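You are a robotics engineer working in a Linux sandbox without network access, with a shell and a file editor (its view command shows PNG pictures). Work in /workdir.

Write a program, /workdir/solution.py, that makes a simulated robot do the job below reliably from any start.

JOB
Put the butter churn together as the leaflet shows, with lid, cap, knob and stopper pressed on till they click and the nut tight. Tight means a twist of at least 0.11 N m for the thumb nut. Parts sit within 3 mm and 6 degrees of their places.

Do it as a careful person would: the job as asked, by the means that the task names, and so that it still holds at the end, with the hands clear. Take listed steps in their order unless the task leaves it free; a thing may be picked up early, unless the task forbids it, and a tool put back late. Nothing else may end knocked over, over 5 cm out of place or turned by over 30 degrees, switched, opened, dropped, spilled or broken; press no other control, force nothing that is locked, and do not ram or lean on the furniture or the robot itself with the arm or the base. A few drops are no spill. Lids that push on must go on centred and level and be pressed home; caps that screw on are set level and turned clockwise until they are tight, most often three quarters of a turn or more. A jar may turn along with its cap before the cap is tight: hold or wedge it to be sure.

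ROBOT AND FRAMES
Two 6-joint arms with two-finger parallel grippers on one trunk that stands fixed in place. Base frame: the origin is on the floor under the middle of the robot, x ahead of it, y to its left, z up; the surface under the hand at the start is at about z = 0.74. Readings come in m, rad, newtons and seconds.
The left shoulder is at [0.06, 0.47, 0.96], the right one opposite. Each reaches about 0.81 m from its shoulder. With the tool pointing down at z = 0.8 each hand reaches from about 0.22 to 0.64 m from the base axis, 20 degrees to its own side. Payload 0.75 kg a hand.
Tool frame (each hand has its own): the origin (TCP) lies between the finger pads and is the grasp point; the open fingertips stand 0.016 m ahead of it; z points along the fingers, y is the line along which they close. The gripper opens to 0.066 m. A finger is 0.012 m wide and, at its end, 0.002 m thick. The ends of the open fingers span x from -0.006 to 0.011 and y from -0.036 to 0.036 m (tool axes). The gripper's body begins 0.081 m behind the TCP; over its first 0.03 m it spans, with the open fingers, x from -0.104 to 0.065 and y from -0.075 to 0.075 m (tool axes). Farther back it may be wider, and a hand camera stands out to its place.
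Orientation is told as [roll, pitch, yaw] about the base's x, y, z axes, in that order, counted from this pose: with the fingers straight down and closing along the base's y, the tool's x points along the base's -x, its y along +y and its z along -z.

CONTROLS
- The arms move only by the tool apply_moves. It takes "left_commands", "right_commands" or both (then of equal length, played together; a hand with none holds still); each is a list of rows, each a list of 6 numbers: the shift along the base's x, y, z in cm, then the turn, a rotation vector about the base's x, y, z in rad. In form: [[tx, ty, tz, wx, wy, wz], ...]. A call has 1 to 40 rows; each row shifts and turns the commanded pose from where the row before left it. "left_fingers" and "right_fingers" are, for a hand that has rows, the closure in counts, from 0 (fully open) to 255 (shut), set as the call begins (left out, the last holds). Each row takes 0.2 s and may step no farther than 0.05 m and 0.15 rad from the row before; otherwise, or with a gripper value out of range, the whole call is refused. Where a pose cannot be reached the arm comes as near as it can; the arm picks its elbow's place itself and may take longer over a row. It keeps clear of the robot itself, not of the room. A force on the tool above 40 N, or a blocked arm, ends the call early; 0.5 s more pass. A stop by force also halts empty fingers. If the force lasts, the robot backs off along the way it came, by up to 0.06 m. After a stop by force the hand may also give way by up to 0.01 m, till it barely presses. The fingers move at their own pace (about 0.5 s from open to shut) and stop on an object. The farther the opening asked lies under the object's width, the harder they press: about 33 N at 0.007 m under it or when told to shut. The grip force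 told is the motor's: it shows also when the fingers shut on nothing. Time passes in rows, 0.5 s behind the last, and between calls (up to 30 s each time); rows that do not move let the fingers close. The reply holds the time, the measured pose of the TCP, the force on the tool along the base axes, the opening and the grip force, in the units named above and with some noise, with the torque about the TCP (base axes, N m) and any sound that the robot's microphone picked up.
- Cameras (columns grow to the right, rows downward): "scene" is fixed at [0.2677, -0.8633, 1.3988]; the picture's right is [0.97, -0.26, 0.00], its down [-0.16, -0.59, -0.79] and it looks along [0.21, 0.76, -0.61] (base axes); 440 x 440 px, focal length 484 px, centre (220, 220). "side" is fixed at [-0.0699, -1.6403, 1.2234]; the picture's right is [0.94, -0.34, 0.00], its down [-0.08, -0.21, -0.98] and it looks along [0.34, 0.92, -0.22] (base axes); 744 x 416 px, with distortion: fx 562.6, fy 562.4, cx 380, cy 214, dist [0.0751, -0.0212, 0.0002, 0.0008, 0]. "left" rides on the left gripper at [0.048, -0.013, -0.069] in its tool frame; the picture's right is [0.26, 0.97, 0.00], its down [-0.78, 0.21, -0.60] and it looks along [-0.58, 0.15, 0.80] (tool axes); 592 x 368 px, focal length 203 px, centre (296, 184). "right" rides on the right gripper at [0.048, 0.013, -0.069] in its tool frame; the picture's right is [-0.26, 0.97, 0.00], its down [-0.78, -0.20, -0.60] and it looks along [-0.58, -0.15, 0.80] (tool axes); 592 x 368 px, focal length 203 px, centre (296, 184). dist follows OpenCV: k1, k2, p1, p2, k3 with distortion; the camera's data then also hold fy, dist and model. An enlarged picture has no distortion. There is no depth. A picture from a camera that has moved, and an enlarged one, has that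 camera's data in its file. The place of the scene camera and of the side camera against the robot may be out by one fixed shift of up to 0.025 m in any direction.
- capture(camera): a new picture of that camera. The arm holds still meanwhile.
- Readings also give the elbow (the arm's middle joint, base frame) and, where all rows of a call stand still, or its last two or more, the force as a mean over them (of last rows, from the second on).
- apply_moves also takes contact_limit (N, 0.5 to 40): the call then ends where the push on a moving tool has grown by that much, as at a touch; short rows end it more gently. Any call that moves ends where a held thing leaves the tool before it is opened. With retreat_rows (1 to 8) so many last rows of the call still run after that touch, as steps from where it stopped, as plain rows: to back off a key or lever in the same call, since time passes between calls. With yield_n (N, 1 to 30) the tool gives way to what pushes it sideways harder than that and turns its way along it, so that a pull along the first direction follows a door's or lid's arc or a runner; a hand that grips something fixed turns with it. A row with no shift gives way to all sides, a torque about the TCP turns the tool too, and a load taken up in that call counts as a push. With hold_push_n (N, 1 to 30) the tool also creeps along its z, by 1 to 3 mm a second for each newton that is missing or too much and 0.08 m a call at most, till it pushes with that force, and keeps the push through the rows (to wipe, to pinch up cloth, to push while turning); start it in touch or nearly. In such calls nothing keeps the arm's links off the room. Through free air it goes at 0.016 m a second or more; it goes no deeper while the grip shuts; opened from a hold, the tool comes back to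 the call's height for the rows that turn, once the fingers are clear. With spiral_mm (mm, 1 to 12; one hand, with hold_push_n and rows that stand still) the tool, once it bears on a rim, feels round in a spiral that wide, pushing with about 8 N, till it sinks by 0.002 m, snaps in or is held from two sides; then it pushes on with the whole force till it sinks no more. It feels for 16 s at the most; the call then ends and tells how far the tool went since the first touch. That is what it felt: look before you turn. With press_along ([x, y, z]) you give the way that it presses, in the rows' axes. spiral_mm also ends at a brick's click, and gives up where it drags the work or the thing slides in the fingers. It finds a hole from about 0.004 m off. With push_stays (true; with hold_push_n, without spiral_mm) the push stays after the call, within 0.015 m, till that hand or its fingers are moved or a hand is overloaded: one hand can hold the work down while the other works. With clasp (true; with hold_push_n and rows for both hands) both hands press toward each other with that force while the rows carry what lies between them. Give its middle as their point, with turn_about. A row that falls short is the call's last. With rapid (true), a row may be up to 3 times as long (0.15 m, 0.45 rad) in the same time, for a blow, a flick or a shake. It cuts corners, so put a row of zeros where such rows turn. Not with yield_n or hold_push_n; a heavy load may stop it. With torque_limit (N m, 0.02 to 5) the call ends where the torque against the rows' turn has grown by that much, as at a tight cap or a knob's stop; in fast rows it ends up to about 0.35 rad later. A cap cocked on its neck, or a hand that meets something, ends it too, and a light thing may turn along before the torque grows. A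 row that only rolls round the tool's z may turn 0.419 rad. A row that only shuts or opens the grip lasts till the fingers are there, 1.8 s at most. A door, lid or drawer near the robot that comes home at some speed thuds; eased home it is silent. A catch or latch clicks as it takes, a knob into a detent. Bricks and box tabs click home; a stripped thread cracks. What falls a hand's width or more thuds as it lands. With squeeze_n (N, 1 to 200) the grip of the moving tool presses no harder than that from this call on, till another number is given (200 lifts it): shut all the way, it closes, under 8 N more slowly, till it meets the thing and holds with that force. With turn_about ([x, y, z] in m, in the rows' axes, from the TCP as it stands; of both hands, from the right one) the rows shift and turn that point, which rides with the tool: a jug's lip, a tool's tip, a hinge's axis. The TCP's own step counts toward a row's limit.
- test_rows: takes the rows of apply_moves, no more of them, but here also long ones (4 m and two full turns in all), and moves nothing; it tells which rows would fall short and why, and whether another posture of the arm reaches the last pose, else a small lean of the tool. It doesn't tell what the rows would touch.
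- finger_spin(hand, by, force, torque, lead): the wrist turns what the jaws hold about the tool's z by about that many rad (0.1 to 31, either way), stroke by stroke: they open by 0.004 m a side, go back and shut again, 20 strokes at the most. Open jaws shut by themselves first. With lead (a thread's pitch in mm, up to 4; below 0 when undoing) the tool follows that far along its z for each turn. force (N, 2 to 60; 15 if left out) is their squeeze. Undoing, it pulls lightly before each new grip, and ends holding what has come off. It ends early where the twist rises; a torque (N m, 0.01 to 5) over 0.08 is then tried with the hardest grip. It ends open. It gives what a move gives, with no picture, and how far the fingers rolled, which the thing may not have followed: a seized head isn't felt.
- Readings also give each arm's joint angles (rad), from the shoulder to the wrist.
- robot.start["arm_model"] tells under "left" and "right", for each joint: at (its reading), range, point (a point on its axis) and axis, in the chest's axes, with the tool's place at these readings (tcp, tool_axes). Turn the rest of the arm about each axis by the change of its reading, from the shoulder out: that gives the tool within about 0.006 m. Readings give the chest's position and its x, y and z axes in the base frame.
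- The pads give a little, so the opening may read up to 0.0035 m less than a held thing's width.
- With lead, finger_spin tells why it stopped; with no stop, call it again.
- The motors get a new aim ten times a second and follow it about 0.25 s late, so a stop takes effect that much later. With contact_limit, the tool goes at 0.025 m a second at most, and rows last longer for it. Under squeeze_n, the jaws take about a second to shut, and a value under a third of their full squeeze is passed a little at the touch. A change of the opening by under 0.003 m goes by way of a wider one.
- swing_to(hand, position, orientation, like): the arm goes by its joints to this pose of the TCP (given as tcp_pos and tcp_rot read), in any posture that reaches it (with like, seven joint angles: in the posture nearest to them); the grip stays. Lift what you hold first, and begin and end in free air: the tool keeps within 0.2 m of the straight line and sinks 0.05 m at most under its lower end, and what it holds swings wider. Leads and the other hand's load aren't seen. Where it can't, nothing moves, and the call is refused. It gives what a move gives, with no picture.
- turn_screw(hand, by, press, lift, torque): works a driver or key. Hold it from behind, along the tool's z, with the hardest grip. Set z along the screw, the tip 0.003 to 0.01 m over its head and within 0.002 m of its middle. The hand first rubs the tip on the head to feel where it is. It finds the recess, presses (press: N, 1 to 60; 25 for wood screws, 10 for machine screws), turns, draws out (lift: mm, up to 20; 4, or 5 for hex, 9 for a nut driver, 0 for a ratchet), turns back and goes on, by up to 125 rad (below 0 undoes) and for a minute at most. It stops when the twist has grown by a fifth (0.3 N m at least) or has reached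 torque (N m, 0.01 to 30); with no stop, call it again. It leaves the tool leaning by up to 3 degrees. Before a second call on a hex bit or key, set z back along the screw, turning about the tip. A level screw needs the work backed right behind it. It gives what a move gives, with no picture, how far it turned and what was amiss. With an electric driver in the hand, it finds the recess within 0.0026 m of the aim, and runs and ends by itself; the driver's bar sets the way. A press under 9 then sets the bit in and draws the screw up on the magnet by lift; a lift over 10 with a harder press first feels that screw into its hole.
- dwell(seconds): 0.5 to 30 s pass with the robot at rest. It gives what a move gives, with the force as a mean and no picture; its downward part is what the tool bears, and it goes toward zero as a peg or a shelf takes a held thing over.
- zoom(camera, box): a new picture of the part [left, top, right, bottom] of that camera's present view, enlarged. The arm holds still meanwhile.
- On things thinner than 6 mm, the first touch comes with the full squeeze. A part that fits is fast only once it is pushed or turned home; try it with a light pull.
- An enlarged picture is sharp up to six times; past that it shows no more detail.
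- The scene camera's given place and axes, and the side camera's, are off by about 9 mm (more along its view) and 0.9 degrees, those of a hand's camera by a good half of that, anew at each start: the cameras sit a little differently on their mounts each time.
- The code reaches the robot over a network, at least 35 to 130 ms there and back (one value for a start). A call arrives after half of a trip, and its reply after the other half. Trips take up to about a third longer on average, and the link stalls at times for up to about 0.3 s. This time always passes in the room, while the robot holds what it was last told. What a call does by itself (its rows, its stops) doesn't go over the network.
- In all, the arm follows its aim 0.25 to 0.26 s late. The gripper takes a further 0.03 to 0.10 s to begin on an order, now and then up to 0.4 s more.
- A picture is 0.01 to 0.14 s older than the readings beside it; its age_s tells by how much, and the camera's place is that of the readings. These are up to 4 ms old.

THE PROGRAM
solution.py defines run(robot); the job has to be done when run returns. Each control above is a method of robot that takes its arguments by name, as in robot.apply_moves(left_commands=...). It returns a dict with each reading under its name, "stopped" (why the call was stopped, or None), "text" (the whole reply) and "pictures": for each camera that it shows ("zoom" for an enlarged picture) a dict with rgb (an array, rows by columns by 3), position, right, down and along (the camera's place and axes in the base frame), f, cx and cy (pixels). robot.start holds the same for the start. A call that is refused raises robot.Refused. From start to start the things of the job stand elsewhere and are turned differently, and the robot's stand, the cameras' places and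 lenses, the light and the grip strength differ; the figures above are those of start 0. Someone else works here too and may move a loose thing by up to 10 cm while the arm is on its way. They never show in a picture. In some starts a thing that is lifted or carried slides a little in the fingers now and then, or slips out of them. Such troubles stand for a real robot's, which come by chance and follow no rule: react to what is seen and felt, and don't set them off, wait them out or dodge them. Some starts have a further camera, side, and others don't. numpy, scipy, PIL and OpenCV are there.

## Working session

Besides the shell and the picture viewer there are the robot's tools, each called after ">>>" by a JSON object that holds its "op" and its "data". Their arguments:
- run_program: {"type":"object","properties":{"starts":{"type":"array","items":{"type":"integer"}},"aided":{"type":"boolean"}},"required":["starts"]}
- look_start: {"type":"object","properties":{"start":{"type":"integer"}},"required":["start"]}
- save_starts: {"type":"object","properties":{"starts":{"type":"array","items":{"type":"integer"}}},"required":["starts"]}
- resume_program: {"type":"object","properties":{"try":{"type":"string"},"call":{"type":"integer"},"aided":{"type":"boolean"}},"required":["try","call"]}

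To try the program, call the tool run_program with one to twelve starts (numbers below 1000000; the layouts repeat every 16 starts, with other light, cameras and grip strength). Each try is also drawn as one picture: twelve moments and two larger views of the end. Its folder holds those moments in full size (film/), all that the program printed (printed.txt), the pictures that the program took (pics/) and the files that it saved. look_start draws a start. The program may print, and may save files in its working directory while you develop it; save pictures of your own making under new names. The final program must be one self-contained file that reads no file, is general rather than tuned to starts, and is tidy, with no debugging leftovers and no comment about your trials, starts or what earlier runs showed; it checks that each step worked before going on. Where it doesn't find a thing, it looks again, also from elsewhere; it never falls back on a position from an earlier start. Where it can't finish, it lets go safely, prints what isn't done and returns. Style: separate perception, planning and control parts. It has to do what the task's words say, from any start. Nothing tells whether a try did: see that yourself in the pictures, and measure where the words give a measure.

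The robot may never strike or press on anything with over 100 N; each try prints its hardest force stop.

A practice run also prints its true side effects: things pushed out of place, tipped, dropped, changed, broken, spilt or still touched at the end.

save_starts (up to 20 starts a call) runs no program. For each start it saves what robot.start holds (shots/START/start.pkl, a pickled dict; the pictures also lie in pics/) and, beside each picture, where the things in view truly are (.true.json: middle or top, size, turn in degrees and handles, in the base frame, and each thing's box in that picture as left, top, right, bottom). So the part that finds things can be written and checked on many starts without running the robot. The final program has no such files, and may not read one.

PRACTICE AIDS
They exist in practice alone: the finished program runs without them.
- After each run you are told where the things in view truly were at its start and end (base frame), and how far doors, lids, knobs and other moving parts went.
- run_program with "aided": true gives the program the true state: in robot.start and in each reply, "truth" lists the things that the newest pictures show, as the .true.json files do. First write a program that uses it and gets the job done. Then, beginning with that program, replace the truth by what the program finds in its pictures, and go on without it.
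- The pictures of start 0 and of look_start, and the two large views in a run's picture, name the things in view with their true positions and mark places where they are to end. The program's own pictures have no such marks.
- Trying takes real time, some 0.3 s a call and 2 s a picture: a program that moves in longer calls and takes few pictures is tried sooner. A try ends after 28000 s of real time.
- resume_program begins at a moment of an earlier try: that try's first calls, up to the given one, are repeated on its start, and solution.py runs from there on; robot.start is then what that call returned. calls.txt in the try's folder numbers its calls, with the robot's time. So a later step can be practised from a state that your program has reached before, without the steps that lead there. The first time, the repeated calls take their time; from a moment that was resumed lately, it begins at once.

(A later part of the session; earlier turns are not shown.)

```bash
cd /workdir; cat src/f_hand.py
```

```text
class Hand:
    """An arm with its camera and what it holds: looking, picking up, lining up and setting down."""

    EYE_HEIGHT = 1.09
    BORNE = 16.0  # an upward force (N) that the joints' friction does not explain

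    def __init__(self, robot, name, room):
        self.name, self.room = name, room
        self.arm = Arm(robot, name)
        self.body = self.arm.body
        self.camera = HandCamera(robot, self.arm)
        self.side = np.sign(self.body.shoulder[1])
        self.part, self.held, self.grip, self.origin, self.partner = None, None, None, None, None
        self.easy_lift = 10.6  # the torque (N m) up to which the shoulder lifts without strain

    @property
    def pose(self):
        return self.camera.hand

    @property
    def load(self):
        """The pose of the held part."""
        return self.pose @ self.held

    # ---- moving ----

    def joints(self, hand, slack=0.008):
        return self.body.solve(self.camera.as_read(hand), slack)

    def can_reach(self, *hands, slack=0.008):
        return all(self.joints(hand, slack) is not None for hand in hands)

    def move(self, *hands, pace=0.008):
        self.arm.move(*map(self.camera.as_read, hands), pace=pace)

    def ease_in(self, hand, onward=-Z):
        self.arm.ease_in(self.camera.as_read(hand), onward)

    def bulk(self, opening=0.0):
        points = [HAND_BODY, finger_points(max(self.arm.width, opening))[::2]]
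        return np.vstack(points + ([carry(self.held, self.part.hull)] if self.part else []))

    def travel(self, hand, opening=None, alone=True):
        """Goes to a pose by a clear way, as a rule after sending the other hand to its rest.

        The glass is carried low, all else above the small parts.
        """
        goal = self.camera.as_read(hand)
        self.arm.joints_for(goal)
        if alone:
            self.partner.park()
        joints = route(self.body, self.room, self.arm.tool, goal, self.bulk(opening or 0.0),
                       carry(self.partner.pose, self.partner.bulk()), BOARD + (0.02 if self.part is JAR else 0.055))
        if joints is None:
            raise Setback(f"the {self.name} hand has no clear way")
        if self.part is JAR:
            joints = [q for a, b in zip([self.arm.q] + joints, joints) for q in np.linspace(a, b, 3)[1:]]
        before = joints[-2] if len(joints) > 1 else self.arm.q
        ending = [before + share * (joints[-1] - before) for share in (0.6, 0.88, 1)]
        self.arm.follow([(2 * self.arm.q + joints[0]) / 3] + joints[:-1] + ending, opening=opening)
        self.arm.learn(goal, 0.25)

    def park(self):
        rest = pose((0.3, 0.47 * self.side, 1.04), tool_rotation(0))
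        if gap(rest, self.pose)[0] > 0.03:
            self.travel(rest, None if self.part else FULL_OPENING, alone=False)

    def back_off(self, shift):
        """Goes straight by a shift, or as much of it as the arm allows."""
        for share in (1.0, 0.6, 0.3):
            if self.can_reach(shifted(self.pose, shift * share), slack=0.002):
                return self.move(shifted(self.pose, shift * share))

    def lift(self, rise):
        """Goes straight up; over the churn, at least till what it holds is clear of that."""
        if self.part and self.room.over_jar(self.load[:3, 3]):
            rise = max(rise, self.room.top_of_churn() + 0.012 - self.part.lowest(self.load))
        if rise > 0:
            self.draw_up(rise)

    def draw_up(self, rise):
        """Goes straight up; a nut that has caught its thread slips out of the fingers rather than lift the churn."""
        lightly = self.part is NUT and self.room.over_jar(self.load[:3, 3])
        if lightly:
            self.arm.grip(0.0, 3, squeeze_n=LIGHT_SQUEEZE)
        self.back_off(Z * rise)
        if lightly:
            self.arm.grip(0.0, 3)

    def steer(self, goal, tolerance, onward=-Z, tries=5):
        """Eases onto the pose that goal measures anew each time, till the fingertips are within tolerance (mm)."""
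        for attempt in range(tries + 1):
            hand = goal()
            miss = np.abs(carry(inverse(hand) @ self.pose, FINGERTIP) - FINGERTIP) / MM / tolerance
            log('  miss', (carry(inverse(hand) @ self.pose, FINGERTIP) - FINGERTIP) / MM, round(gap(hand, self.pose)[1] / DEG, 1))  #dev
            if miss.max() < 1 + 0.15 * attempt and gap(hand, self.pose)[1] < (1.2 + 0.3 * attempt) * DEG:
                return
            if attempt < tries:
                self.ease_in(hand, onward)
        if miss.max() > 2.5:
            raise Setback(f"the {self.name} hand does not come to its place")

    def best_of(self, hands, opening, lift=0.03, without=(), roll=0.0):
        """The number of the pose that suits the arm best, near a roll of the wrist, and leaves the hand room."""
        costs = []
        for hand in hands:
            q = self.joints(hand, 0.015)
            space = -1 if q is None else self.room.hand_clearance(hand, opening, without, TABLE + 0.005)
            costs.append(0.3 * abs(q[5] - roll) + abs(q[3]) + 0.5 * abs(q[4] - 1.4) + 200 * max(0.0, 0.008 - space)
                         if space > 0 and self.can_reach(shifted(hand, Z * lift)) else np.inf)
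        if min(costs) == np.inf:
            raise Setback(f"the {self.name} hand has no room there")
        return int(np.argmin(costs))

    # ---- looking ----

    def calibrate(self):
        sights = []
        for opening in (0.016, 0.04, FULL_OPENING):
            self.arm.grip(opening)
            sights = self.camera.finger_views() + sights
        return self.camera.calibrate(sights)

    def look_at(self, point, roll=0.0):
        """Goes to where the camera sees a point from high up; tells whether there is such a place."""
        for tilt in sorted(np.arange(-20, 56, 5) * DEG, key=abs):
            rotation = tool_rotation(self.body.bearing(point), tilt, roll)
            ray = rotation @ unit([-0.3, 0, 1])
            eye = point + ray * (self.EYE_HEIGHT - point[2]) / min(ray[2], -0.2)
            there = pose(eye - rotation @ self.camera.mount[:3, 3], rotation)
            if self.can_reach(there, slack=0.03) and there[0, 3] > 0.18:
                self.travel(there, None if self.part else FULL_OPENING)
                return True
        return False

    def screens(self, part, point, hand=None, distance=0.06):
        """What may hide a part at a point: the parts near it and the one in the hand."""
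        screens = [(other.shape, self.room.places[other]) for other in self.room.neighbours(part, point, distance)
                   if other not in self.room.riders(part)]
        if self.part and self.part is not part:
            screens.append((self.part.shape, (self.pose if hand is None else hand) @ self.held))
        return screens

    def doubt_from(self, hand, part, point):
        """How uncertain a point of a part would be, measured with the hand in a pose."""
        frame = self.room.places[part]
        if not self.can_reach(hand, slack=0.02):
            return np.inf
        return self.camera.foresee(self.room.shape_of(part), frame, hand, self.screens(part, frame[:3, 3], hand), point)

    def viewpoint(self, hand, *sights):
        """A pose beside or above the given one from which the sights, each a part and a point of it, show well."""
        shifts = [way * offset + Z * rise for offset in (0.0, 0.03, 0.06, 0.1) for rise in (0.0, 0.04)
                  for way in circle(10 if offset else 1)]
        shifts = [shift for shift in shifts
                  if not shift.any() or self.room.clearance(carry(shifted(hand, shift), self.bulk())) > 0.012]
        return shifted(hand, min(shifts, key=lambda shift: 0.004 * norm(shift) + sum(
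            self.doubt_from(shifted(hand, shift), part, point) for part, point in sights)))

    def measure(self, part, guesses, radius, depth=3 * MM, freedom=(10 * MM, 0.08, 0.2)):
        """Fits a part that is within the radius of one of the guesses."""
        depths = np.linspace(-depth, depth, 1 + 2 * int(np.ceil(depth / (6 * MM))))
        fit = self.camera.locate(self.room.shape_of(part), guesses, radius, freedom, depths,
                                 self.screens(part, guesses[0][:3, 3]))
        if not part.period:
            fit.frame[:3, :3] = turn_onto(guesses[0][:3, 2], fit.frame[:3, 2]) @ guesses[0][:3, :3]
        return fit

    def identify(self, part, frame, radius):
        """Fits a loose part within the radius of a frame, however it stands or lies."""
        def measure(poses, radius=0.02, depth=0.0):
            return discounted(part, self.measure(part, poses, radius, depth, (20 * MM, 0.2, 0.3)), part.lowest(frame))

        fit = measure(spun_poses(part, frame), radius, 12 * MM)
        if part.period:
            centre, radius = (fit.frame, 0.006) if fit.merit > FOUND else (frame, radius)
            fit = max(fit, measure(spun_poses(part, centre, np.pi), radius), key=lambda fit: fit.merit)
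        fit = any_stance(part, fit, frame, measure)
        if part in self.room.last_seen and part in (CAP, NUT, KNOB, STOPPER) and fit.merit > 0.15:
            other = measure([fit.frame @ pose(Z * part.height, turn(X * np.pi))], 0.004)
            log('  flipped', round(fit.merit, 2), round(other.merit, 2), fmt(other.frame))  #dev
            top_fits_either_way = part is NUT and fit.frame[2, 2] > 0.7
            fit = other if other.merit > fit.merit + (-0.05 if top_fits_either_way else 0.02) else fit
        return fit

    def accept(self, part, fit, least=FOUND):
        """Takes a fit for the part's place, and an upright part as a plumb line."""
        log('sight', part.name, f'{fit.score:.2f} {fit.colour:.2f} n{fit.count}', fmt(fit.frame), f'v{DEV["n"]}')  #dev
        if fit.merit < least:
            raise Missing(part)
        tilt = angle_between(fit.frame[:3, 2], Z)
        if tilt < 7 * DEG and fit.score > 0.5 or 3 * DEG < tilt < 15 * DEG and part in self.room.built:
            self.camera.level(fit, (0.15 if part.size > 0.05 else 0.6) * DEG)
            log('  lean', self.name, self.camera.errors / DEG, self.arm.q)  #dev
        self.room.update(part, fit.frame)
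        return fit.frame

    def sight(self, part, radius):
        """Measures a part that is within the radius of where the room has it."""
        frame, roughly = self.room.places[part], radius > 0.01
        return self.accept(part, self.measure(part, spun_poses(part, frame) if roughly else [frame], radius,
                                              12 * MM if roughly else 3 * MM))

    def seek(self, part):
        """Measures a part from a new posture of the arm, in which the hand may point several degrees amiss."""
        try:
            self.sight(part, 0.02)
        except Missing:
            self.sight(part, 0.06)

    def track(self, part):
        """Follows a part that has hardly moved, even where little of it shows."""
        frame = self.room.places[part]
        fit = self.camera.track(self.room.shape_of(part), frame, self.screens(part, frame[:3, 3]))
        log('track', part.name, f'{fit.score:.2f} {fit.colour:.2f} n{fit.count}', fmt(fit.frame), f'v{DEV["n"]}')  #dev
        if fit.score < 0.4 or fit.count < 25:
            raise Setback(f"the {part.name} has shifted")
        self.room.update(part, fit.frame)
        return fit.frame

    # ---- picking up ----

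    def grips(self, part, frame):
        """The ways in which the arm can take a part, as (cost, grip), cheapest first."""
        found = []
        for grip in all_grips(part, frame, frame[:3, 3] - self.body.shoulder):
            hand = frame @ grip.pose
            q = self.joints(hand) if self.body.slack(hand) > 0 else None
            if q is not None:
                found.append((grip.cost + 0.5 * angle_between(hand[:3, 2], -Z) + 0.12 * abs(q[5]) + 0.3 * abs(q[3])
                              + 3 * abs(hand[2, 1]) + 35 * max(0.0, 0.045 - self.body.slack(hand)), grip))
        return sorted(found, key=lambda option: option[0])

    def best_grip(self, part, ground=None, frame=None):
        """The cheapest grip with room for the hand, and its cost. With the ground given, board edges count too."""
        frame, best = self.room.places[part] if frame is None else frame, (np.inf, None)
        floor, without = part.lowest(frame), [part] + [JAR] * bool(self.room.over_jar(frame[:3, 3]) and part is PADDLE)
        for cost, grip in self.grips(part, frame):
            if cost > best[0]:
                break
            hand = frame @ grip.pose
            way_in = [hand, standoff(part, frame, hand, 0.0), standoff(part, frame, hand, 0.02)]
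            if not self.can_reach(*way_in) or grip.fouls():
                continue
            space = min(self.room.hand_clearance(place, grip.opening, without, floor) for place in way_in)
            tips = carry(hand, [FINGERTIP + (x, side * (grip.width + share * (grip.opening - grip.width)) / 2, 0)
                                for x in (-0.006, 0.006) for side in (-1, 1) for share in (0.4, 0.8, 1.3)])
            over = tips[:, 2].min() - floor
            cost += 60 * max(0.0, 0.016 - space) + 300 * max(0.0, 0.001 - over)
            if ground and over < BOARD - TABLE + 0.002:
                round_it = carry(frame, part.middle) + circle(16) * (part.size / 2 + 0.004)
                cost += 6 * ground.share("green", tips) * (ground.share("green", round_it) < 0.6)
            if space > 0.003 and cost < best[0]:
                best = (cost, grip)
        return best

    def obstacle(self, part):
        """The loose part without which the hand could take another one, if there is such."""
        places = self.room.places
        for other in self.room.neighbours(part, places[part][:3, 3], 0.2):
            if other not in self.room.built:
                frame = places.pop(other)
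                grip, places[other] = self.best_grip(part)[1], frame
                if grip:
                    return other
        return None

    def look_over(self, part):
        """Goes above a part and measures it, its neighbours and the ground round it; gives the best grip."""
        places, frame, grip = self.room.places, self.room.places[part], self.best_grip(part)[1]
        aboves = [standoff(part, frame, frame @ grip.pose, space) for space in (0.06, 0.04, 0.02)] if grip else []
        above = next((hand for hand in aboves if self.can_reach(hand, slack=0.015)
                      and self.camera.takes_in(carry(frame, part.corners), hand)), None)
        if above is not None:
            self.travel(above, FULL_OPENING)
        elif not self.look_at(carry(frame, part.middle)):
            raise Setback(f"the {part.name} is out of reach")
        self.accept(part, self.identify(part, frame, 0.04))
        for other in self.room.neighbours(part, places[part][:3, 3], 0.11):
            if other not in self.room.built:
                fit = self.measure(other, spun_poses(other, places[other]), 0.035, 6 * MM)
                if fit.merit > SURE:
                    self.room.update(other, fit.frame)
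        foot = np.r_[places[part][:2, 3], part.lowest(places[part]) + 0.004]
        view = self.camera.view([foot], 0.05, [(part.shape, places[part])])
        return self.best_grip(part, Survey(view, foot, 0.06))[1]

    def way_in(self, grip):
        """The shift over the table that brings the heavy jar to where the shoulder can lift it."""
        room = copy.copy(self.room)
        room.places = dict(room.places)
        frame = room.places.pop(JAR)
        hand, burden = frame @ grip.pose, (JAR_WEIGHT, carry(inverse(grip.pose), JAR.middle))
        points = np.vstack([carry(frame, JAR.hull), carry(hand, HAND_BODY)])
        options = []
        for shift in [np.zeros(3), *(way * length for length in np.arange(0.02, 0.25, 0.02) for way in circle(24))]:
            q = self.joints(shifted(hand, shift), 0.06 if shift.any() else 0.045)
            strain = np.inf if q is None else self.body.torques(q, burden)[1] - self.easy_lift
            if strain < 0.6 and min(-MM, room.STAND_FRONT + 0.08 - frame[0, 3]) < shift[0] < 0.02:
                options.append((norm(shift) + 0.05 * shift.any() + 0.3 * max(0.0, strain) + 0.01 * room.board_cover(
                    frame[:2, 3], shift[:2], JAR.bulk[0, 2] + 0.012), shift))
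        best = (np.inf, None, [])
        for cost, shift in sorted(options, key=lambda option: option[0]):
            if cost < best[0]:
                parts = room.in_the_way(points, shift)
                best = min(best, (cost + 0.3 * len(parts) + 0.5 * (PADDLE in parts), shift, parts), key=lambda b: b[0])
        log('way in', best[0], best[1], [p.name for p in best[2]])  #dev
        if best[2]:
            raise InTheWay(best[2][0])
        if best[1] is None:
            raise Setback("the jar is too far away to be lifted")
        return best[1]

    def draw_in(self, shift):
        """Slides the held jar over the table, bearing a part of its weight."""
        self.arm.burden = (0.3 * JAR_WEIGHT, carry(self.held, JAR.middle))
        try:
            if shift.any():
                self.move(shifted(self.pose, shift), pace=0.005)
        finally:
            self.origin, self.arm.burden = self.load, (JAR_WEIGHT, self.arm.burden[1])

    def pick(self, part):
        places, grip = self.room.places, self.look_over(part)
        if grip is None:
            other = self.obstacle(part)
            raise InTheWay(other) if other else Setback(f"the {self.name} hand cannot take the {part.name}")
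        way_in = self.way_in(grip) if part is JAR else None

        def near():
            return standoff(part, places[part], places[part] @ grip.pose, 0.01)

        self.travel(near(), grip.opening)
        self.sight(part, 0.012)
        self.move(near(), shifted(places[part] @ grip.pose, Z * 0.002))
        self.steer(lambda: self.sight(part, 0.005) @ grip.pose, np.array([1.0, 1.5, 1.3]) * (3 if part is JAR else 1))
        self.origin = places.pop(part)
        self.part, self.held, self.grip = part, inverse(self.pose) @ self.origin, grip
        self.arm.grip(grip.width + 0.008, 2)
        self.arm.grip(0.0, 5)
        log('  gripped', self.arm.width, self.arm.reply[self.name + '_grip_force'], fmt(self.held), self.arm.q)  #dev
        if part is JAR:
            self.draw_in(way_in)
        self.lift(0.025)
        self.check_load()

    # ---- holding ----

    def holds(self):
        return self.part is not None and self.arm.width > 0.35 * self.grip.width

    def has_clicked(self):
        """Whether the held part has snapped on; the slightest pull would undo that or lift the churn."""
        return (self.part in SNAPS and self.room.over_jar(self.load[:3, 3])
                and self.arm.robot.clicks > len(self.room.snaps()))

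    def lean(self):
        """The angle of the fingers to the held part's axis, about the line they close on."""
        return float(np.arctan2(self.held[0, 2], -self.held[2, 2]))

    def holds_straight(self, excess):
        """Whether the part can be fitted as it sits in the fingers; the nut has to turn on the spot."""
        return self.part.allows(self.lean(), excess) and (self.part is not NUT or norm(self.held[:2, 3]) < 2.9 * MM)

    def slips(self):
        """Lists of poses that the part may have slipped into: swung between the fingers, or sunk and spun."""
        load, hand = self.load, self.pose
        yield [turned_about(load, turn(hand[:3, 1] * angle * DEG), carry(hand, FINGERTIP))
               for angle in (0, -8, 8, -16, 16, -26, 26, -38, 38)]
        yield [frame for drop in (0.0, 0.015, 0.03)
               for frame in spun_poses(self.part, shifted(load, -Z * drop), 45 * DEG)]

    def check_load(self):
        """Measures how the part sits in the fingers; gives how far its foot has moved in them."""
        part, before = self.part, self.held
        if not self.holds():
            raise Setback(f"the {part.name} is not in the hand")
        fit = self.measure(part, [self.load], 0.006, freedom=(5 * MM, 0.1, 0.1))
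        for guesses in self.slips():
            if fit.merit < 0.45:
                fit = max(fit, self.measure(part, guesses, 0.015, 10 * MM), key=lambda f: f.merit)
        log('  load', f'{fit.score:.2f} {fit.colour:.2f}', fmt(inverse(fit.hand) @ fit.frame), self.arm.width, f'v{DEV["n"]}')  #dev
        if fit.merit < 0.25:
            raise Setback(f"the {part.name} cannot be made out in the hand")
        self.held = inverse(fit.hand) @ fit.frame
        return gap(before, self.held)[0]

    # ---- setting down ----

    def hand_for(self, frame):
        """The hand's pose that puts the held part in a frame; a round part keeps its present turn."""
        if not self.part.period:
            frame = pose(frame[:3, 3], turn_onto(self.load[:3, 2], frame[:3, 2]) @ self.load[:3, :3])
        return frame @ inverse(self.held)

    def placing(self, frames, lift=0.03, without=()):
        """Of the frames the part may be put in, the one that suits the arm best as it stands."""
        return frames[self.best_of([frame @ inverse(self.held) for frame in frames], self.grip.width + 0.012,
                                   lift, without, self.arm.q[5])]

    def line_up(self, aim, tolerance=0.8):
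        """Brings the held part to the frame that aim measures, and makes sure that it has not slid meanwhile."""
        for _ in range(3):
            self.steer(lambda: self.hand_for(aim()), np.array([tolerance, tolerance, 2.0]))
            if self.check_load() < tolerance * MM:
                break
        self.arm.rebase()

    def lower(self, frame, step=0.008):
        """Takes the held part straight down to a frame; gives the height at which something holds it up."""
        while True:
            height = self.load[2, 3] - frame[2, 3]
            down = min(height + 0.002, step)
            self.move(self.hand_for(shifted(frame, Z * (height - down))), pace=0.002)
            left = self.load[2, 3] - frame[2, 3]
            log('  lower', round(down * 1e3, 1), (self.load[:3, 3] - frame[:3, 3]) * 1e3, self.arm.force)  #dev
            if left < 0.0003 or height - left < 0.25 * down or self.arm.force[2] > self.BORNE or self.has_clicked():
                return left

    def press_home(self, forces, travel):
        """Bears down, harder and harder while a click is missing; what is pressed may give by so much travel."""
        floor = self.pose[2, 3] - travel
        for force in forces:
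            self.arm.press(force)
            log('  press', force, self.arm.force, self.pose[:3, 3] * 1e3, round((self.pose[2, 3] - floor) * 1e3, 1))  #dev
            if self.arm.robot.clicks >= len(self.room.snaps()) + (self.part in SNAPS):
                return
            if self.pose[2, 3] < floor:
                raise Setback("nothing firm is under the fingers")

    def let_go(self, space=0.02):
        """Takes the load off the part and opens; a hard grip would lever a part loose that has snapped on."""
        part, frame = self.part, self.load
        self.arm.burden = NO_BURDEN
        if self.has_clicked():
            self.room.add(part)
            self.arm.press(0.5, 5, 1, squeeze_n=SOFT_SQUEEZE)
            log('  eased', self.arm.force, self.pose[:3, 3] * 1e3, self.arm.reply[self.name + '_grip_force'])  #dev
        else:
            self.arm.relax()
        self.room.places[part], self.part = self.load, None
        self.arm.grip(self.grip.width + 0.010, squeeze_n=SOFT_SQUEEZE if part in SNAPS else FULL_SQUEEZE)
        log('  opened', self.arm.force, self.pose[:3, 3] * 1e3, self.arm.width)  #dev
        self.back_off(standoff(part, frame, self.pose, space)[:3, 3] - self.pose[:3, 3])

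    def resting_pose(self, spot):
        """How the held part can rest on a spot of the table: upright, or tipped a little where the hand needs that.
        Else it is laid as it lay, or on its side if it stood on its head, and turned to suit the next grip."""
        part, axis = self.part, self.held[1, :3] * -np.sign(self.lean())

        def all_round(rotation):
            frame = pose(-rotation @ part.middle * (1, 1, 0) - Z * part.lowest(pose(rotation=rotation)), rotation)
            return [spun(angle, (*spot, TABLE)) @ frame for angle in ALL_ROUND]

        def choices():
            yield from (all_round(turn(axis * tip * DEG)) for tip in (0, 6, 12, 18) if part is not PADDLE)
            for rotation in [turn(axis * np.pi / 2)] * bool(self.origin[2, 2] < -0.8) + [self.origin[:3, :3]]:
                frames = sorted(all_round(rotation), key=lambda frame: self.best_grip(part, frame=frame)[0])
                yield from ([frame] for frame in frames)

        for frames in choices():
            with contextlib.suppress(Setback):
                return self.placing(frames)
        raise Setback(f"the {part.name} cannot be set down")

    def set_down(self, spot):
        frame = self.resting_pose(spot)
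        self.travel(shifted(frame, Z * 0.025) @ inverse(self.held))
        self.check_load()
        self.arm.rebase()
        self.move(self.hand_for(shifted(frame, Z * 0.008)), pace=0.004)
        self.lower(shifted(frame, -Z * 0.016), 0.004)
        self.let_go()

    def put_jar_back(self):
        """Gives up a lift that the shoulder has not managed; the next one will start from nearer."""
        self.easy_lift -= 0.5
        self.move(self.hand_for(shifted(self.origin, Z * max(0.0, self.load[2, 3] - self.origin[2, 3]))), pace=0.004)
        self.lower(shifted(self.origin, -Z * 0.016), 0.004)
        self.let_go()

    def regain(self):
        """After a setback: notes what has been lost, lets go of anything fixed and draws back."""
        if self.has_clicked():
            self.let_go()
        if self.part and not self.holds():
            self.room.lose(self.part, self.load[:3, 3])
            self.part, self.arm.burden = None, NO_BURDEN
        if self.part is None and self.arm.width < 0.036:
            self.arm.grip(self.arm.width + 0.012)
        self.arm.relax()
        if self.part is JAR and self.body.torques(self.arm.q, self.arm.burden)[1] > self.easy_lift - 0.3:
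            self.put_jar_back()
        self.lift(0.05 * (self.pose[2, 3] < 1.0 and self.part is not JAR))
```

```bash
cd /workdir; sed -n 1,400p src/g_job.py
```

```text
# =============================================================================
# The job
# =============================================================================

class Scout:
    """Searches the table for parts with the hand cameras, patch by patch."""

    ROWS = (0.48, 0.24, 0.0, -0.24, -0.48)
    PATCHES = [np.array([x, y, BOARD]) for y in ROWS for x in (0.42, 0.6, 0.76)]
    FRONT = [np.array([0.27, y, BOARD]) for y in ROWS[::-1]]

    def __init__(self, hands, room):
        self.hands, self.room = hands, room

    def tours(self, parts):
        """Lists of (patch, the hand's roll): outward from where a part was last seen, then again from aside."""
        hints = [np.r_[self.room.last_seen[part][:2], BOARD] for part in parts if part in self.room.last_seen]
        sides = (np.pi / 2, -np.pi / 2)
        if len(parts) == 1 and hints:
            patches = sorted(self.PATCHES + self.FRONT, key=lambda patch: norm(patch - hints[0]))
            yield [(hints[0], 0.0)]
            yield [(hints[0], roll) for roll in sides]
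            for first in range(0, len(patches), 4):
                yield [(patch, 0.0) for patch in patches[first:first + 4]]
        else:
            yield [(patch, 0.0) for patch in self.PATCHES]
            yield [(patch, 0.0) for patch in self.FRONT]
        for roll in sides:
            yield [(patch, roll) for patch in self.PATCHES + self.FRONT]

    def find(self, parts):
        """Puts the parts into the room."""
        merits = {part: self.look_on_churn(part) for part in parts}
        for tour in self.tours(parts):
            if min(merits.values()) >= LIKELY:
                return
            surveys = [survey for survey in itertools.starmap(self.survey, tour) if survey]
            for part in (part for part in parts if merits[part] < LIKELY):
                known = {other: frame for other, frame in self.room.places.items() if merits.get(other, SURE) >= LIKELY}
                fit = self.pick_out(part, surveys, known, tour[0][1])
                if fit.merit > max(FOUND, merits[part]):
                    merits[part] = fit.merit
                    self.room.update(part, fit.frame)
        if min(merits.values()) < FOUND:
            raise Setback("not found: " + ", ".join(part.name for part in parts if merits[part] < FOUND))

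    def pick_out(self, part, surveys, known, roll):
        """The best fit of a part in the surveys; a doubtful one gets a closer look."""
        best, mistaken = Fit(pose()), []
        while best.merit < LIKELY and len(mistaken) < min(3, len(surveys)):
            fit = search(part, surveys, known, mistaken)
            log('scout', part.name, f'{fit.score:.2f} {fit.colour:.2f} m{fit.merit:.2f} n{fit.count}', fmt(fit.frame), TD(part, fit.frame), f'cpu {time.process_time():.0f}')  #dev
            mistaken.append(carry(fit.frame, part.middle))
            hand = 0.1 < fit.merit < SURE and self.look_at(mistaken[-1], roll)
            if hand:
                fit = settled(part, hand.identify(part, fit.frame, 0.035))
                log('closer', part.name, f'{fit.score:.2f} {fit.colour:.2f} m{fit.merit:.2f} n{fit.count}', fmt(fit.frame), TD(part, fit.frame), f'v{DEV["n"]}')  #dev
            best = max(best, fit, key=lambda fit: fit.merit)
        return best

    def look_on_churn(self, part):
        """Looks on its seat and on the lid for a part that was lost over the churn; gives the merit of the find."""
        room = self.room
        if LID not in room.built or not room.over_jar(room.last_seen.get(part, np.zeros(3))):
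            return 0.0
        hand = self.look_at(room.places[LID][:3, 3], 0.0)
        hand.seek(LID)
        fit = max(hand.identify(part, room.seat(part), 0.006),
                  hand.identify(part, shifted(room.places[LID], Z * 14.5 * MM), 0.05), key=lambda fit: fit.merit)
        log('on churn', part.name, f'{fit.score:.2f} m{fit.merit:.2f}', fmt(fit.frame), TD(part, fit.frame))  #dev
        if 0.8 * fit.merit > FOUND:
            room.update(part, fit.frame)
        return 0.8 * fit.merit

    def find_churn(self):
        """Finds the churn anew after it has been moved: by its lid, or before that by the jar."""
        part = LID if LID in self.room.built else JAR
        frame, level = self.room.places[part], TABLE + seat_of(LID)[2, 3] * (part is LID)
        for roll in (0.0, np.pi / 2, -np.pi / 2):
            survey = self.survey(np.r_[frame[:2, 3], level + 0.005], roll)
            fit = search(part, [survey] if survey else [], {}, [], level)
            log('churn', part.name, f'{fit.score:.2f} m{fit.merit:.2f}', fmt(fit.frame), TD(part, fit.frame))  #dev
            if fit.merit > FOUND:
                self.room.update(part, spun(heading((fit.frame if part is LID else frame)[:3, 0]), fit.frame[:3, 3]))
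                return self.look_at(self.room.places[part][:3, 3], roll).seek(part)

    def look_at(self, point, roll):
        """Brings the nearest free hand to where its camera sees a point; gives that hand."""
        def effort(hand):
            return hand.part is not None, hand.body.reach(point) - 0.03 * (hand.pose[1, 3] * hand.side < 0.4)

        return next((hand for hand in sorted(self.hands, key=effort) if hand.look_at(point, roll)), None)

    def survey(self, patch, roll):
        hand = self.look_at(patch, roll)
        view = hand and hand.camera.view(patch + circle(8) * 0.17)
        SURVEY(view, patch, hand)  #dev
        survey = view and Survey(view, patch + Z * 0.005, 0.16)
        if survey and JAR not in self.room.built:
            self.room.note_boards(survey.boards())
        return survey


class Job:
    """The leaflet's steps. Each is checked, and tried again from where things stand if it has not worked."""

    ATTEMPTS = 7
    WORK_SPOT = np.array([0.275, 0.0])
    LID_TURN = np.pi
    WRIST_ROLL, TIGHT = 2.85, 0.25

    def __init__(self, robot):
        self.link, self.room = Link(robot), Room()
        self.hands = [Hand(self.link, name, self.room) for name in ("left", "right")]
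        self.hands[0].partner, self.hands[1].partner = self.hands[::-1]
        self.scout = Scout(self.hands, self.room)
        self.worker, self.in_jar = self.hands[0], {}

    def work(self):
        self.attempt(self.prepare)
        steps = {JAR: self.stand_jar, PADDLE: self.stand_paddle, LID: self.fit_lid, GEAR: self.fit_gear,
                 CAP: self.fit_cap, WHEEL: self.fit_wheel, NUT: self.fit_nut, KNOB: self.fit_knob,
                 STOPPER: self.fit_stopper}
        for part in PARTS:
            if part in self.room.done: continue  #dev
            log('=====', part.name)  #dev
            self.attempt(steps[part])
            self.attempt(partial(self.secure, part))
            self.room.done.append(part)
            checkpoint(part.name, self)  #dev

    def attempt(self, step):
        setback = None
        for number in range(self.ATTEMPTS):
            try:
                if setback:
                    print("trying again, as", setback)
                    self.recover(setback, number)
                return step()
            except MISHAPS as newest:
                log('SETBACK', newest, '' if isinstance(newest, Setback) else 'CRASH ' + traceback.format_exc()); TR(*DEV['truth'])  #dev
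                setback = newest
        raise setback

    def recover(self, setback, number):
        """Draws back and finds out where things are. A part that has failed twice in one grip is set down."""
        self.regain()
        if isinstance(setback, Missing) and self.is_fast(setback.part):
            self.scout.find_churn()
        elif isinstance(setback, Missing):
            self.room.lose(setback.part, self.room.places[setback.part][:3, 3])
        elif isinstance(setback, InTheWay):
            self.put_aside(self.take(setback.part))
        elif number % 3 == 0:
            for hand in self.hands:
                if hand.part and (hand.part is not PADDLE or JAR not in self.room.built):
                    self.put_aside(hand)

    def is_fast(self, part):
        """Whether a part cannot have left the churn."""
        if part in SNAPS and part is not LID and part not in self.room.done:
            return part in self.room.built and self.link.clicks >= len(self.room.snaps())
        return part in self.room.done or part is LID and part in self.room.built

    def regain(self):
        for hand in (self.worker, self.worker.partner):
            try:
                hand.regain()
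            except MISHAPS as setback:
                print("while drawing back:", setback)

    def withdraw(self):
        """Sets down whatever is still held and takes both hands away."""
        for hand in (self.worker, self.worker.partner):
            for _ in range(3):
                try:
                    if hand.holds():
                        self.put_aside(hand)
                    hand.park()
                    break
                except MISHAPS:
                    self.regain()

    def prepare(self):
        for hand in sorted(self.hands, key=lambda hand: -abs(hand.pose[1, 3])):
            hand.park()
        for hand in self.hands:
            if not hand.calibrate():
                raise Setback(f"the {hand.name} camera does not see its fingers")
        self.scout.find([part for part in (LID, JAR, PADDLE, WHEEL, STOPPER, GEAR, KNOB, CAP, NUT)
                         if part not in self.room.places])
        log('SURVEY', [(p.name, TD(p, f)) for p, f in self.room.places.items()])  #dev
        checkpoint('survey', self)  #dev

    # ---- moves that the steps share ----

    def put_aside(self, hand):
        spots = [(x, y * hand.side) for x in (0.3, 0.34, 0.26) for y in (0.25, 0.3, 0.35, 0.2)]
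        hand.set_down(self.room.free_spot(spots, hand.part.size / 2 + 0.06))

    def hand_to_take(self, part):
        point = self.room.places[part][:3, 3]
        return min(self.hands, key=lambda hand: (hand.best_grip(part)[0] + 20 * (hand.part is PADDLE),
                                                 hand.body.reach(point)))

    def take(self, part):
        """Gives a hand that holds the part. The paddle, which is hard to set down, may wait in the other one."""
        if self.worker.part not in (None, part, PADDLE):
            self.put_aside(self.worker)
        if part not in self.room.places and all(hand.part is not part for hand in self.hands):
            self.scout.find([part])
        self.worker = next((hand for hand in self.hands if hand.part is part), None) or self.hand_to_take(part)
        if self.worker.part not in (None, part):
            self.put_aside(self.worker)
        if self.worker.part is None:
            self.worker.pick(part)
        return self.worker

    def fetch(self, part):
        """Gives a hand that holds the part in a way in which it can be fitted, if need be after a new grip."""
        for _ in range(4):
            hand = self.take(part)
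            if hand.grip.ready and hand.holds_straight(3.5 * DEG):
                return hand
            self.put_aside(hand)
        raise Setback(f"the {part.name} cannot be held straight")

    def look_at_churn(self, hand, near, part):
        """Measures the churn, and what the part sits on, from a good place near the given pose of the hand."""
        base = SEATS[part][0]
        main = base if base is JAR else LID
        sights = [(main, Z * 0.06), (base, seat_of(part)[:3, 3])]
        hand.travel(hand.viewpoint(near, *sights))
        hand.seek(main)
        hand.sight(main, 0.004)
        if WHEEL in self.room.built:
            self.inspect(hand, WHEEL)

    def bring(self, part, spins, hover, roll=0.0):
        """Takes the part to a little above the height hover over its seat; gives the hand and the part's turn."""
        room, hand = self.room, self.fetch(part)
        seats = [self.room.seat(part, spin) @ inverse(hand.held) for spin in spins]
        spin = spins[hand.best_of(seats, part.width + 0.012, hover + 0.03, roll=roll)]
        above = self.room.seat(part, spin)
        above[2, 3] = max(above[2, 3] + hover + 0.022, room.top_of_churn() + 0.017)
        self.look_at_churn(hand, above @ inverse(hand.held), part)
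        hand.check_load()
        if not hand.holds_straight(6.5 * DEG):
            raise Setback(f"the {part.name} has slid in the fingers")
        over = shifted(self.room.seat(part, spin), Z * (hover + 0.007)) @ inverse(hand.held)
        hand.arm.rebase()
        hand.move(shifted(over, Z * (hand.pose[2, 3] - over[2, 3])), over)
        hand.arm.rebase()
        return hand, spin

    def put_on(self, part, spins, hover, rest, wriggle=0.0, roll=0.0):
        """Brings the part onto its seat, to within the height rest. Teeth and squares are wriggled into each other."""
        hand, spin = self.bring(part, spins, hover, roll)
        base = SEATS[part][0]

        def aim():
            hand.track(base)
            return shifted(self.room.seat(part, spin), Z * hover)

        for _ in range(3):
            hand.line_up(aim)
            for twist in np.array([0, 1, -1, 2, -2, 3, -3] if wriggle else [0]) * wriggle:
                hand.lower(shifted(self.room.seat(part, spin + twist), Z * THREAD_LENGTH * (part is NUT)))
                if hand.has_clicked():
                    return hand
                hand.check_load()
                hand.track(base)
                offset = (inverse(self.room.seat(part, spin)) @ hand.load)[:3, 3]
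                log('  REL', part.name, fmt(inverse(self.room.seat(part, spin)) @ hand.load)); TR(part.name)  #dev
                if offset[2] < rest and norm(offset[:2]) < 3 * MM:
                    return hand
                if offset[2] > hover - 6 * MM and part is not GEAR:
                    break
            hand.draw_up(hover + 0.006 - offset[2])
        raise Setback(f"the {part.name} does not go on")

    def inspect(self, hand, part):
        """Measures a part on the churn; gives its offset from its seat."""
        seat, believed = self.room.seat(part), self.room.places[part]
        turn_there = heading((inverse(seat) @ believed)[:3, 0])
        guess = shifted(seat @ spun(turn_there), Z * (believed[2, 3] - seat[2, 3]) * (part is NUT))
        fit = max((hand.measure(part, spun_poses(part, guess, most), 0.004, freedom=(3 * MM, 0.03, 0.2))
                   for most in [7.5 * DEG] + [np.pi] * (part is WHEEL)), key=lambda fit: fit.merit)
        offset = inverse(seat) @ fit.frame
        log('  INSPECT', part.name, f'{fit.score:.2f} {fit.colour:.2f} n{fit.count}', fmt(offset), f'v{DEV["n"]}'); TR(part.name)  #dev
        if fit.merit < FOUND or fit.score < LIKELY and not part.period:
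            raise Missing(part)
        self.room.places[part] = fit.frame
        return offset[:3, 3]

    def sits(self, hand, part, height):
        """Whether the part is seen in its seat, to within a height; in doubt, from a better place too."""
        for better in (False, True):
            try:
                if better:
                    self.look_at_churn(hand, shifted(hand.pose, Z * 0.01), part)
                else:
                    hand.track(JAR if part is PADDLE else LID)
                offset = self.inspect(hand, part)
                if norm(offset[:2]) < 2.5 * MM and offset[2] < height:
                    return True
            except Setback:
                if better:
                    raise
        return False

    def confirm(self, hand, part, height=1.8 * MM):
        """Counts a part to the churn if it is seen in its seat."""
        if not self.sits(hand, part, height):
            raise Setback(f"the {part.name} does not sit in its place")
        self.room.add(part)

    def press_from_above(self, part):
        """Presses a part with the fingertips: the bare lid round its bearing, later on its post."""
        hand, point, opening = self.worker, Z * part.height, 0.005
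        if part is LID and GEAR in self.room.built:
            point = point + np.array([POST, 0, 1.5 * (NUT in self.room.built)]) * MM
        elif part is LID:
            point, opening = Z * 15.2 * MM, 0.017

        def tips_at(height, spin):
            return pose(carry(self.room.places[part], point) + Z * height, tool_rotation(0, 0, spin)) @ pose(-FINGERTIP)

        spin = ALL_ROUND[hand.best_of([tips_at(0.003, spin) for spin in ALL_ROUND], opening, without=[PADDLE])]
        hand.travel(tips_at(0.045, spin), opening=opening)
        hand.sight(LID, 0.015)
        hand.move(tips_at(0.012, spin))

        def goal():
            hand.sight(LID, 0.005)
            return tips_at(0.003, spin)

        hand.steer(goal, np.array([1.2, 1.2, 2.0]))
        hand.arm.rebase()
        hand.move(tips_at(-0.002, spin), pace=0.002)
        hand.press_home((10, 14, 17, 20, 23), 9 * MM)
        hand.arm.relax()
        hand.move(tips_at(0.045, spin))

    def secure(self, newest):
        """Presses the parts again, the newest first, while one of them has not clicked or has popped loose."""
        snaps = self.room.snaps()
        for part in [newest] + 2 * snaps:
            if part in snaps and self.link.clicks < len(snaps):
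                log('SECURE', part.name, self.link.clicks, len(snaps))  #dev
                if part is not LID and not self.sits(self.worker, part, 6 * MM):
                    raise Missing(part)
                self.press_from_above(part)
        if self.link.clicks < len(snaps):
            print(f"after the {newest.name} a click is missing, though all parts have been pressed hard")
        self.link.clicks = len(snaps)

    def snap_on(self, part, hover):
        """Puts on a round part that clicks: first pressed in the grip, then if need be from above."""
        if part not in self.room.built:
            hand = self.put_on(part, ALL_ROUND, hover, 0.4 * hover)
            hand.press_home((6, 9, 12, 15, 18), hand.load[2, 3] - self.room.seat(part)[2, 3] + 5 * MM)
            hand.let_go()
            if part not in self.room.built:
                self.confirm(hand, part, 0.4 * hover)
        self.secure(part)
        if not self.sits(self.worker, part, 2.2 * MM):
            raise Setback(f"the {part.name} is not pressed home")

    # ---- the steps ----

    def stand_jar(self):
        """Clears the spot where both hands can work from straight above, and stands the jar there."""
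        room, spot = self.room, self.WORK_SPOT
        for part in PARTS[1:]:
            if part in room.places and room.distance(part, spot) < (0.08 if part is PADDLE else 0.125):
                self.put_aside(self.take(part))
        hand = self.fetch(JAR)
        hand.set_down(spot)
        frame = hand.sight(JAR, 0.015)
        if angle_between(frame[:3, 2], Z) > 3 * DEG or norm(frame[:2, 3] - spot) > 0.02:
            raise Setback("the jar does not stand level on its spot")
        room.add(JAR)

    def bring_jar_back(self):
        """Stands the open jar on its spot again if it has been moved; a paddle that stands in it goes along."""
        room = self.room
        if room.built and norm(room.places[JAR][:2, 3] - self.WORK_SPOT) > 0.025:
            self.in_jar = {part: inverse(room.places[JAR]) @ room.places.pop(part) for part in room.built[1:]}
            room.built = []
        if not room.built:
            self.stand_jar()
            room.places.update({part: room.places[JAR] @ place for part, place in self.in_jar.items()})
            room.built += self.in_jar

    def stand_paddle(self):
        """Fingers that lean far would come to lie on the jar's rim: they let go once the foot is in the socket."""
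        self.bring_jar_back()
```

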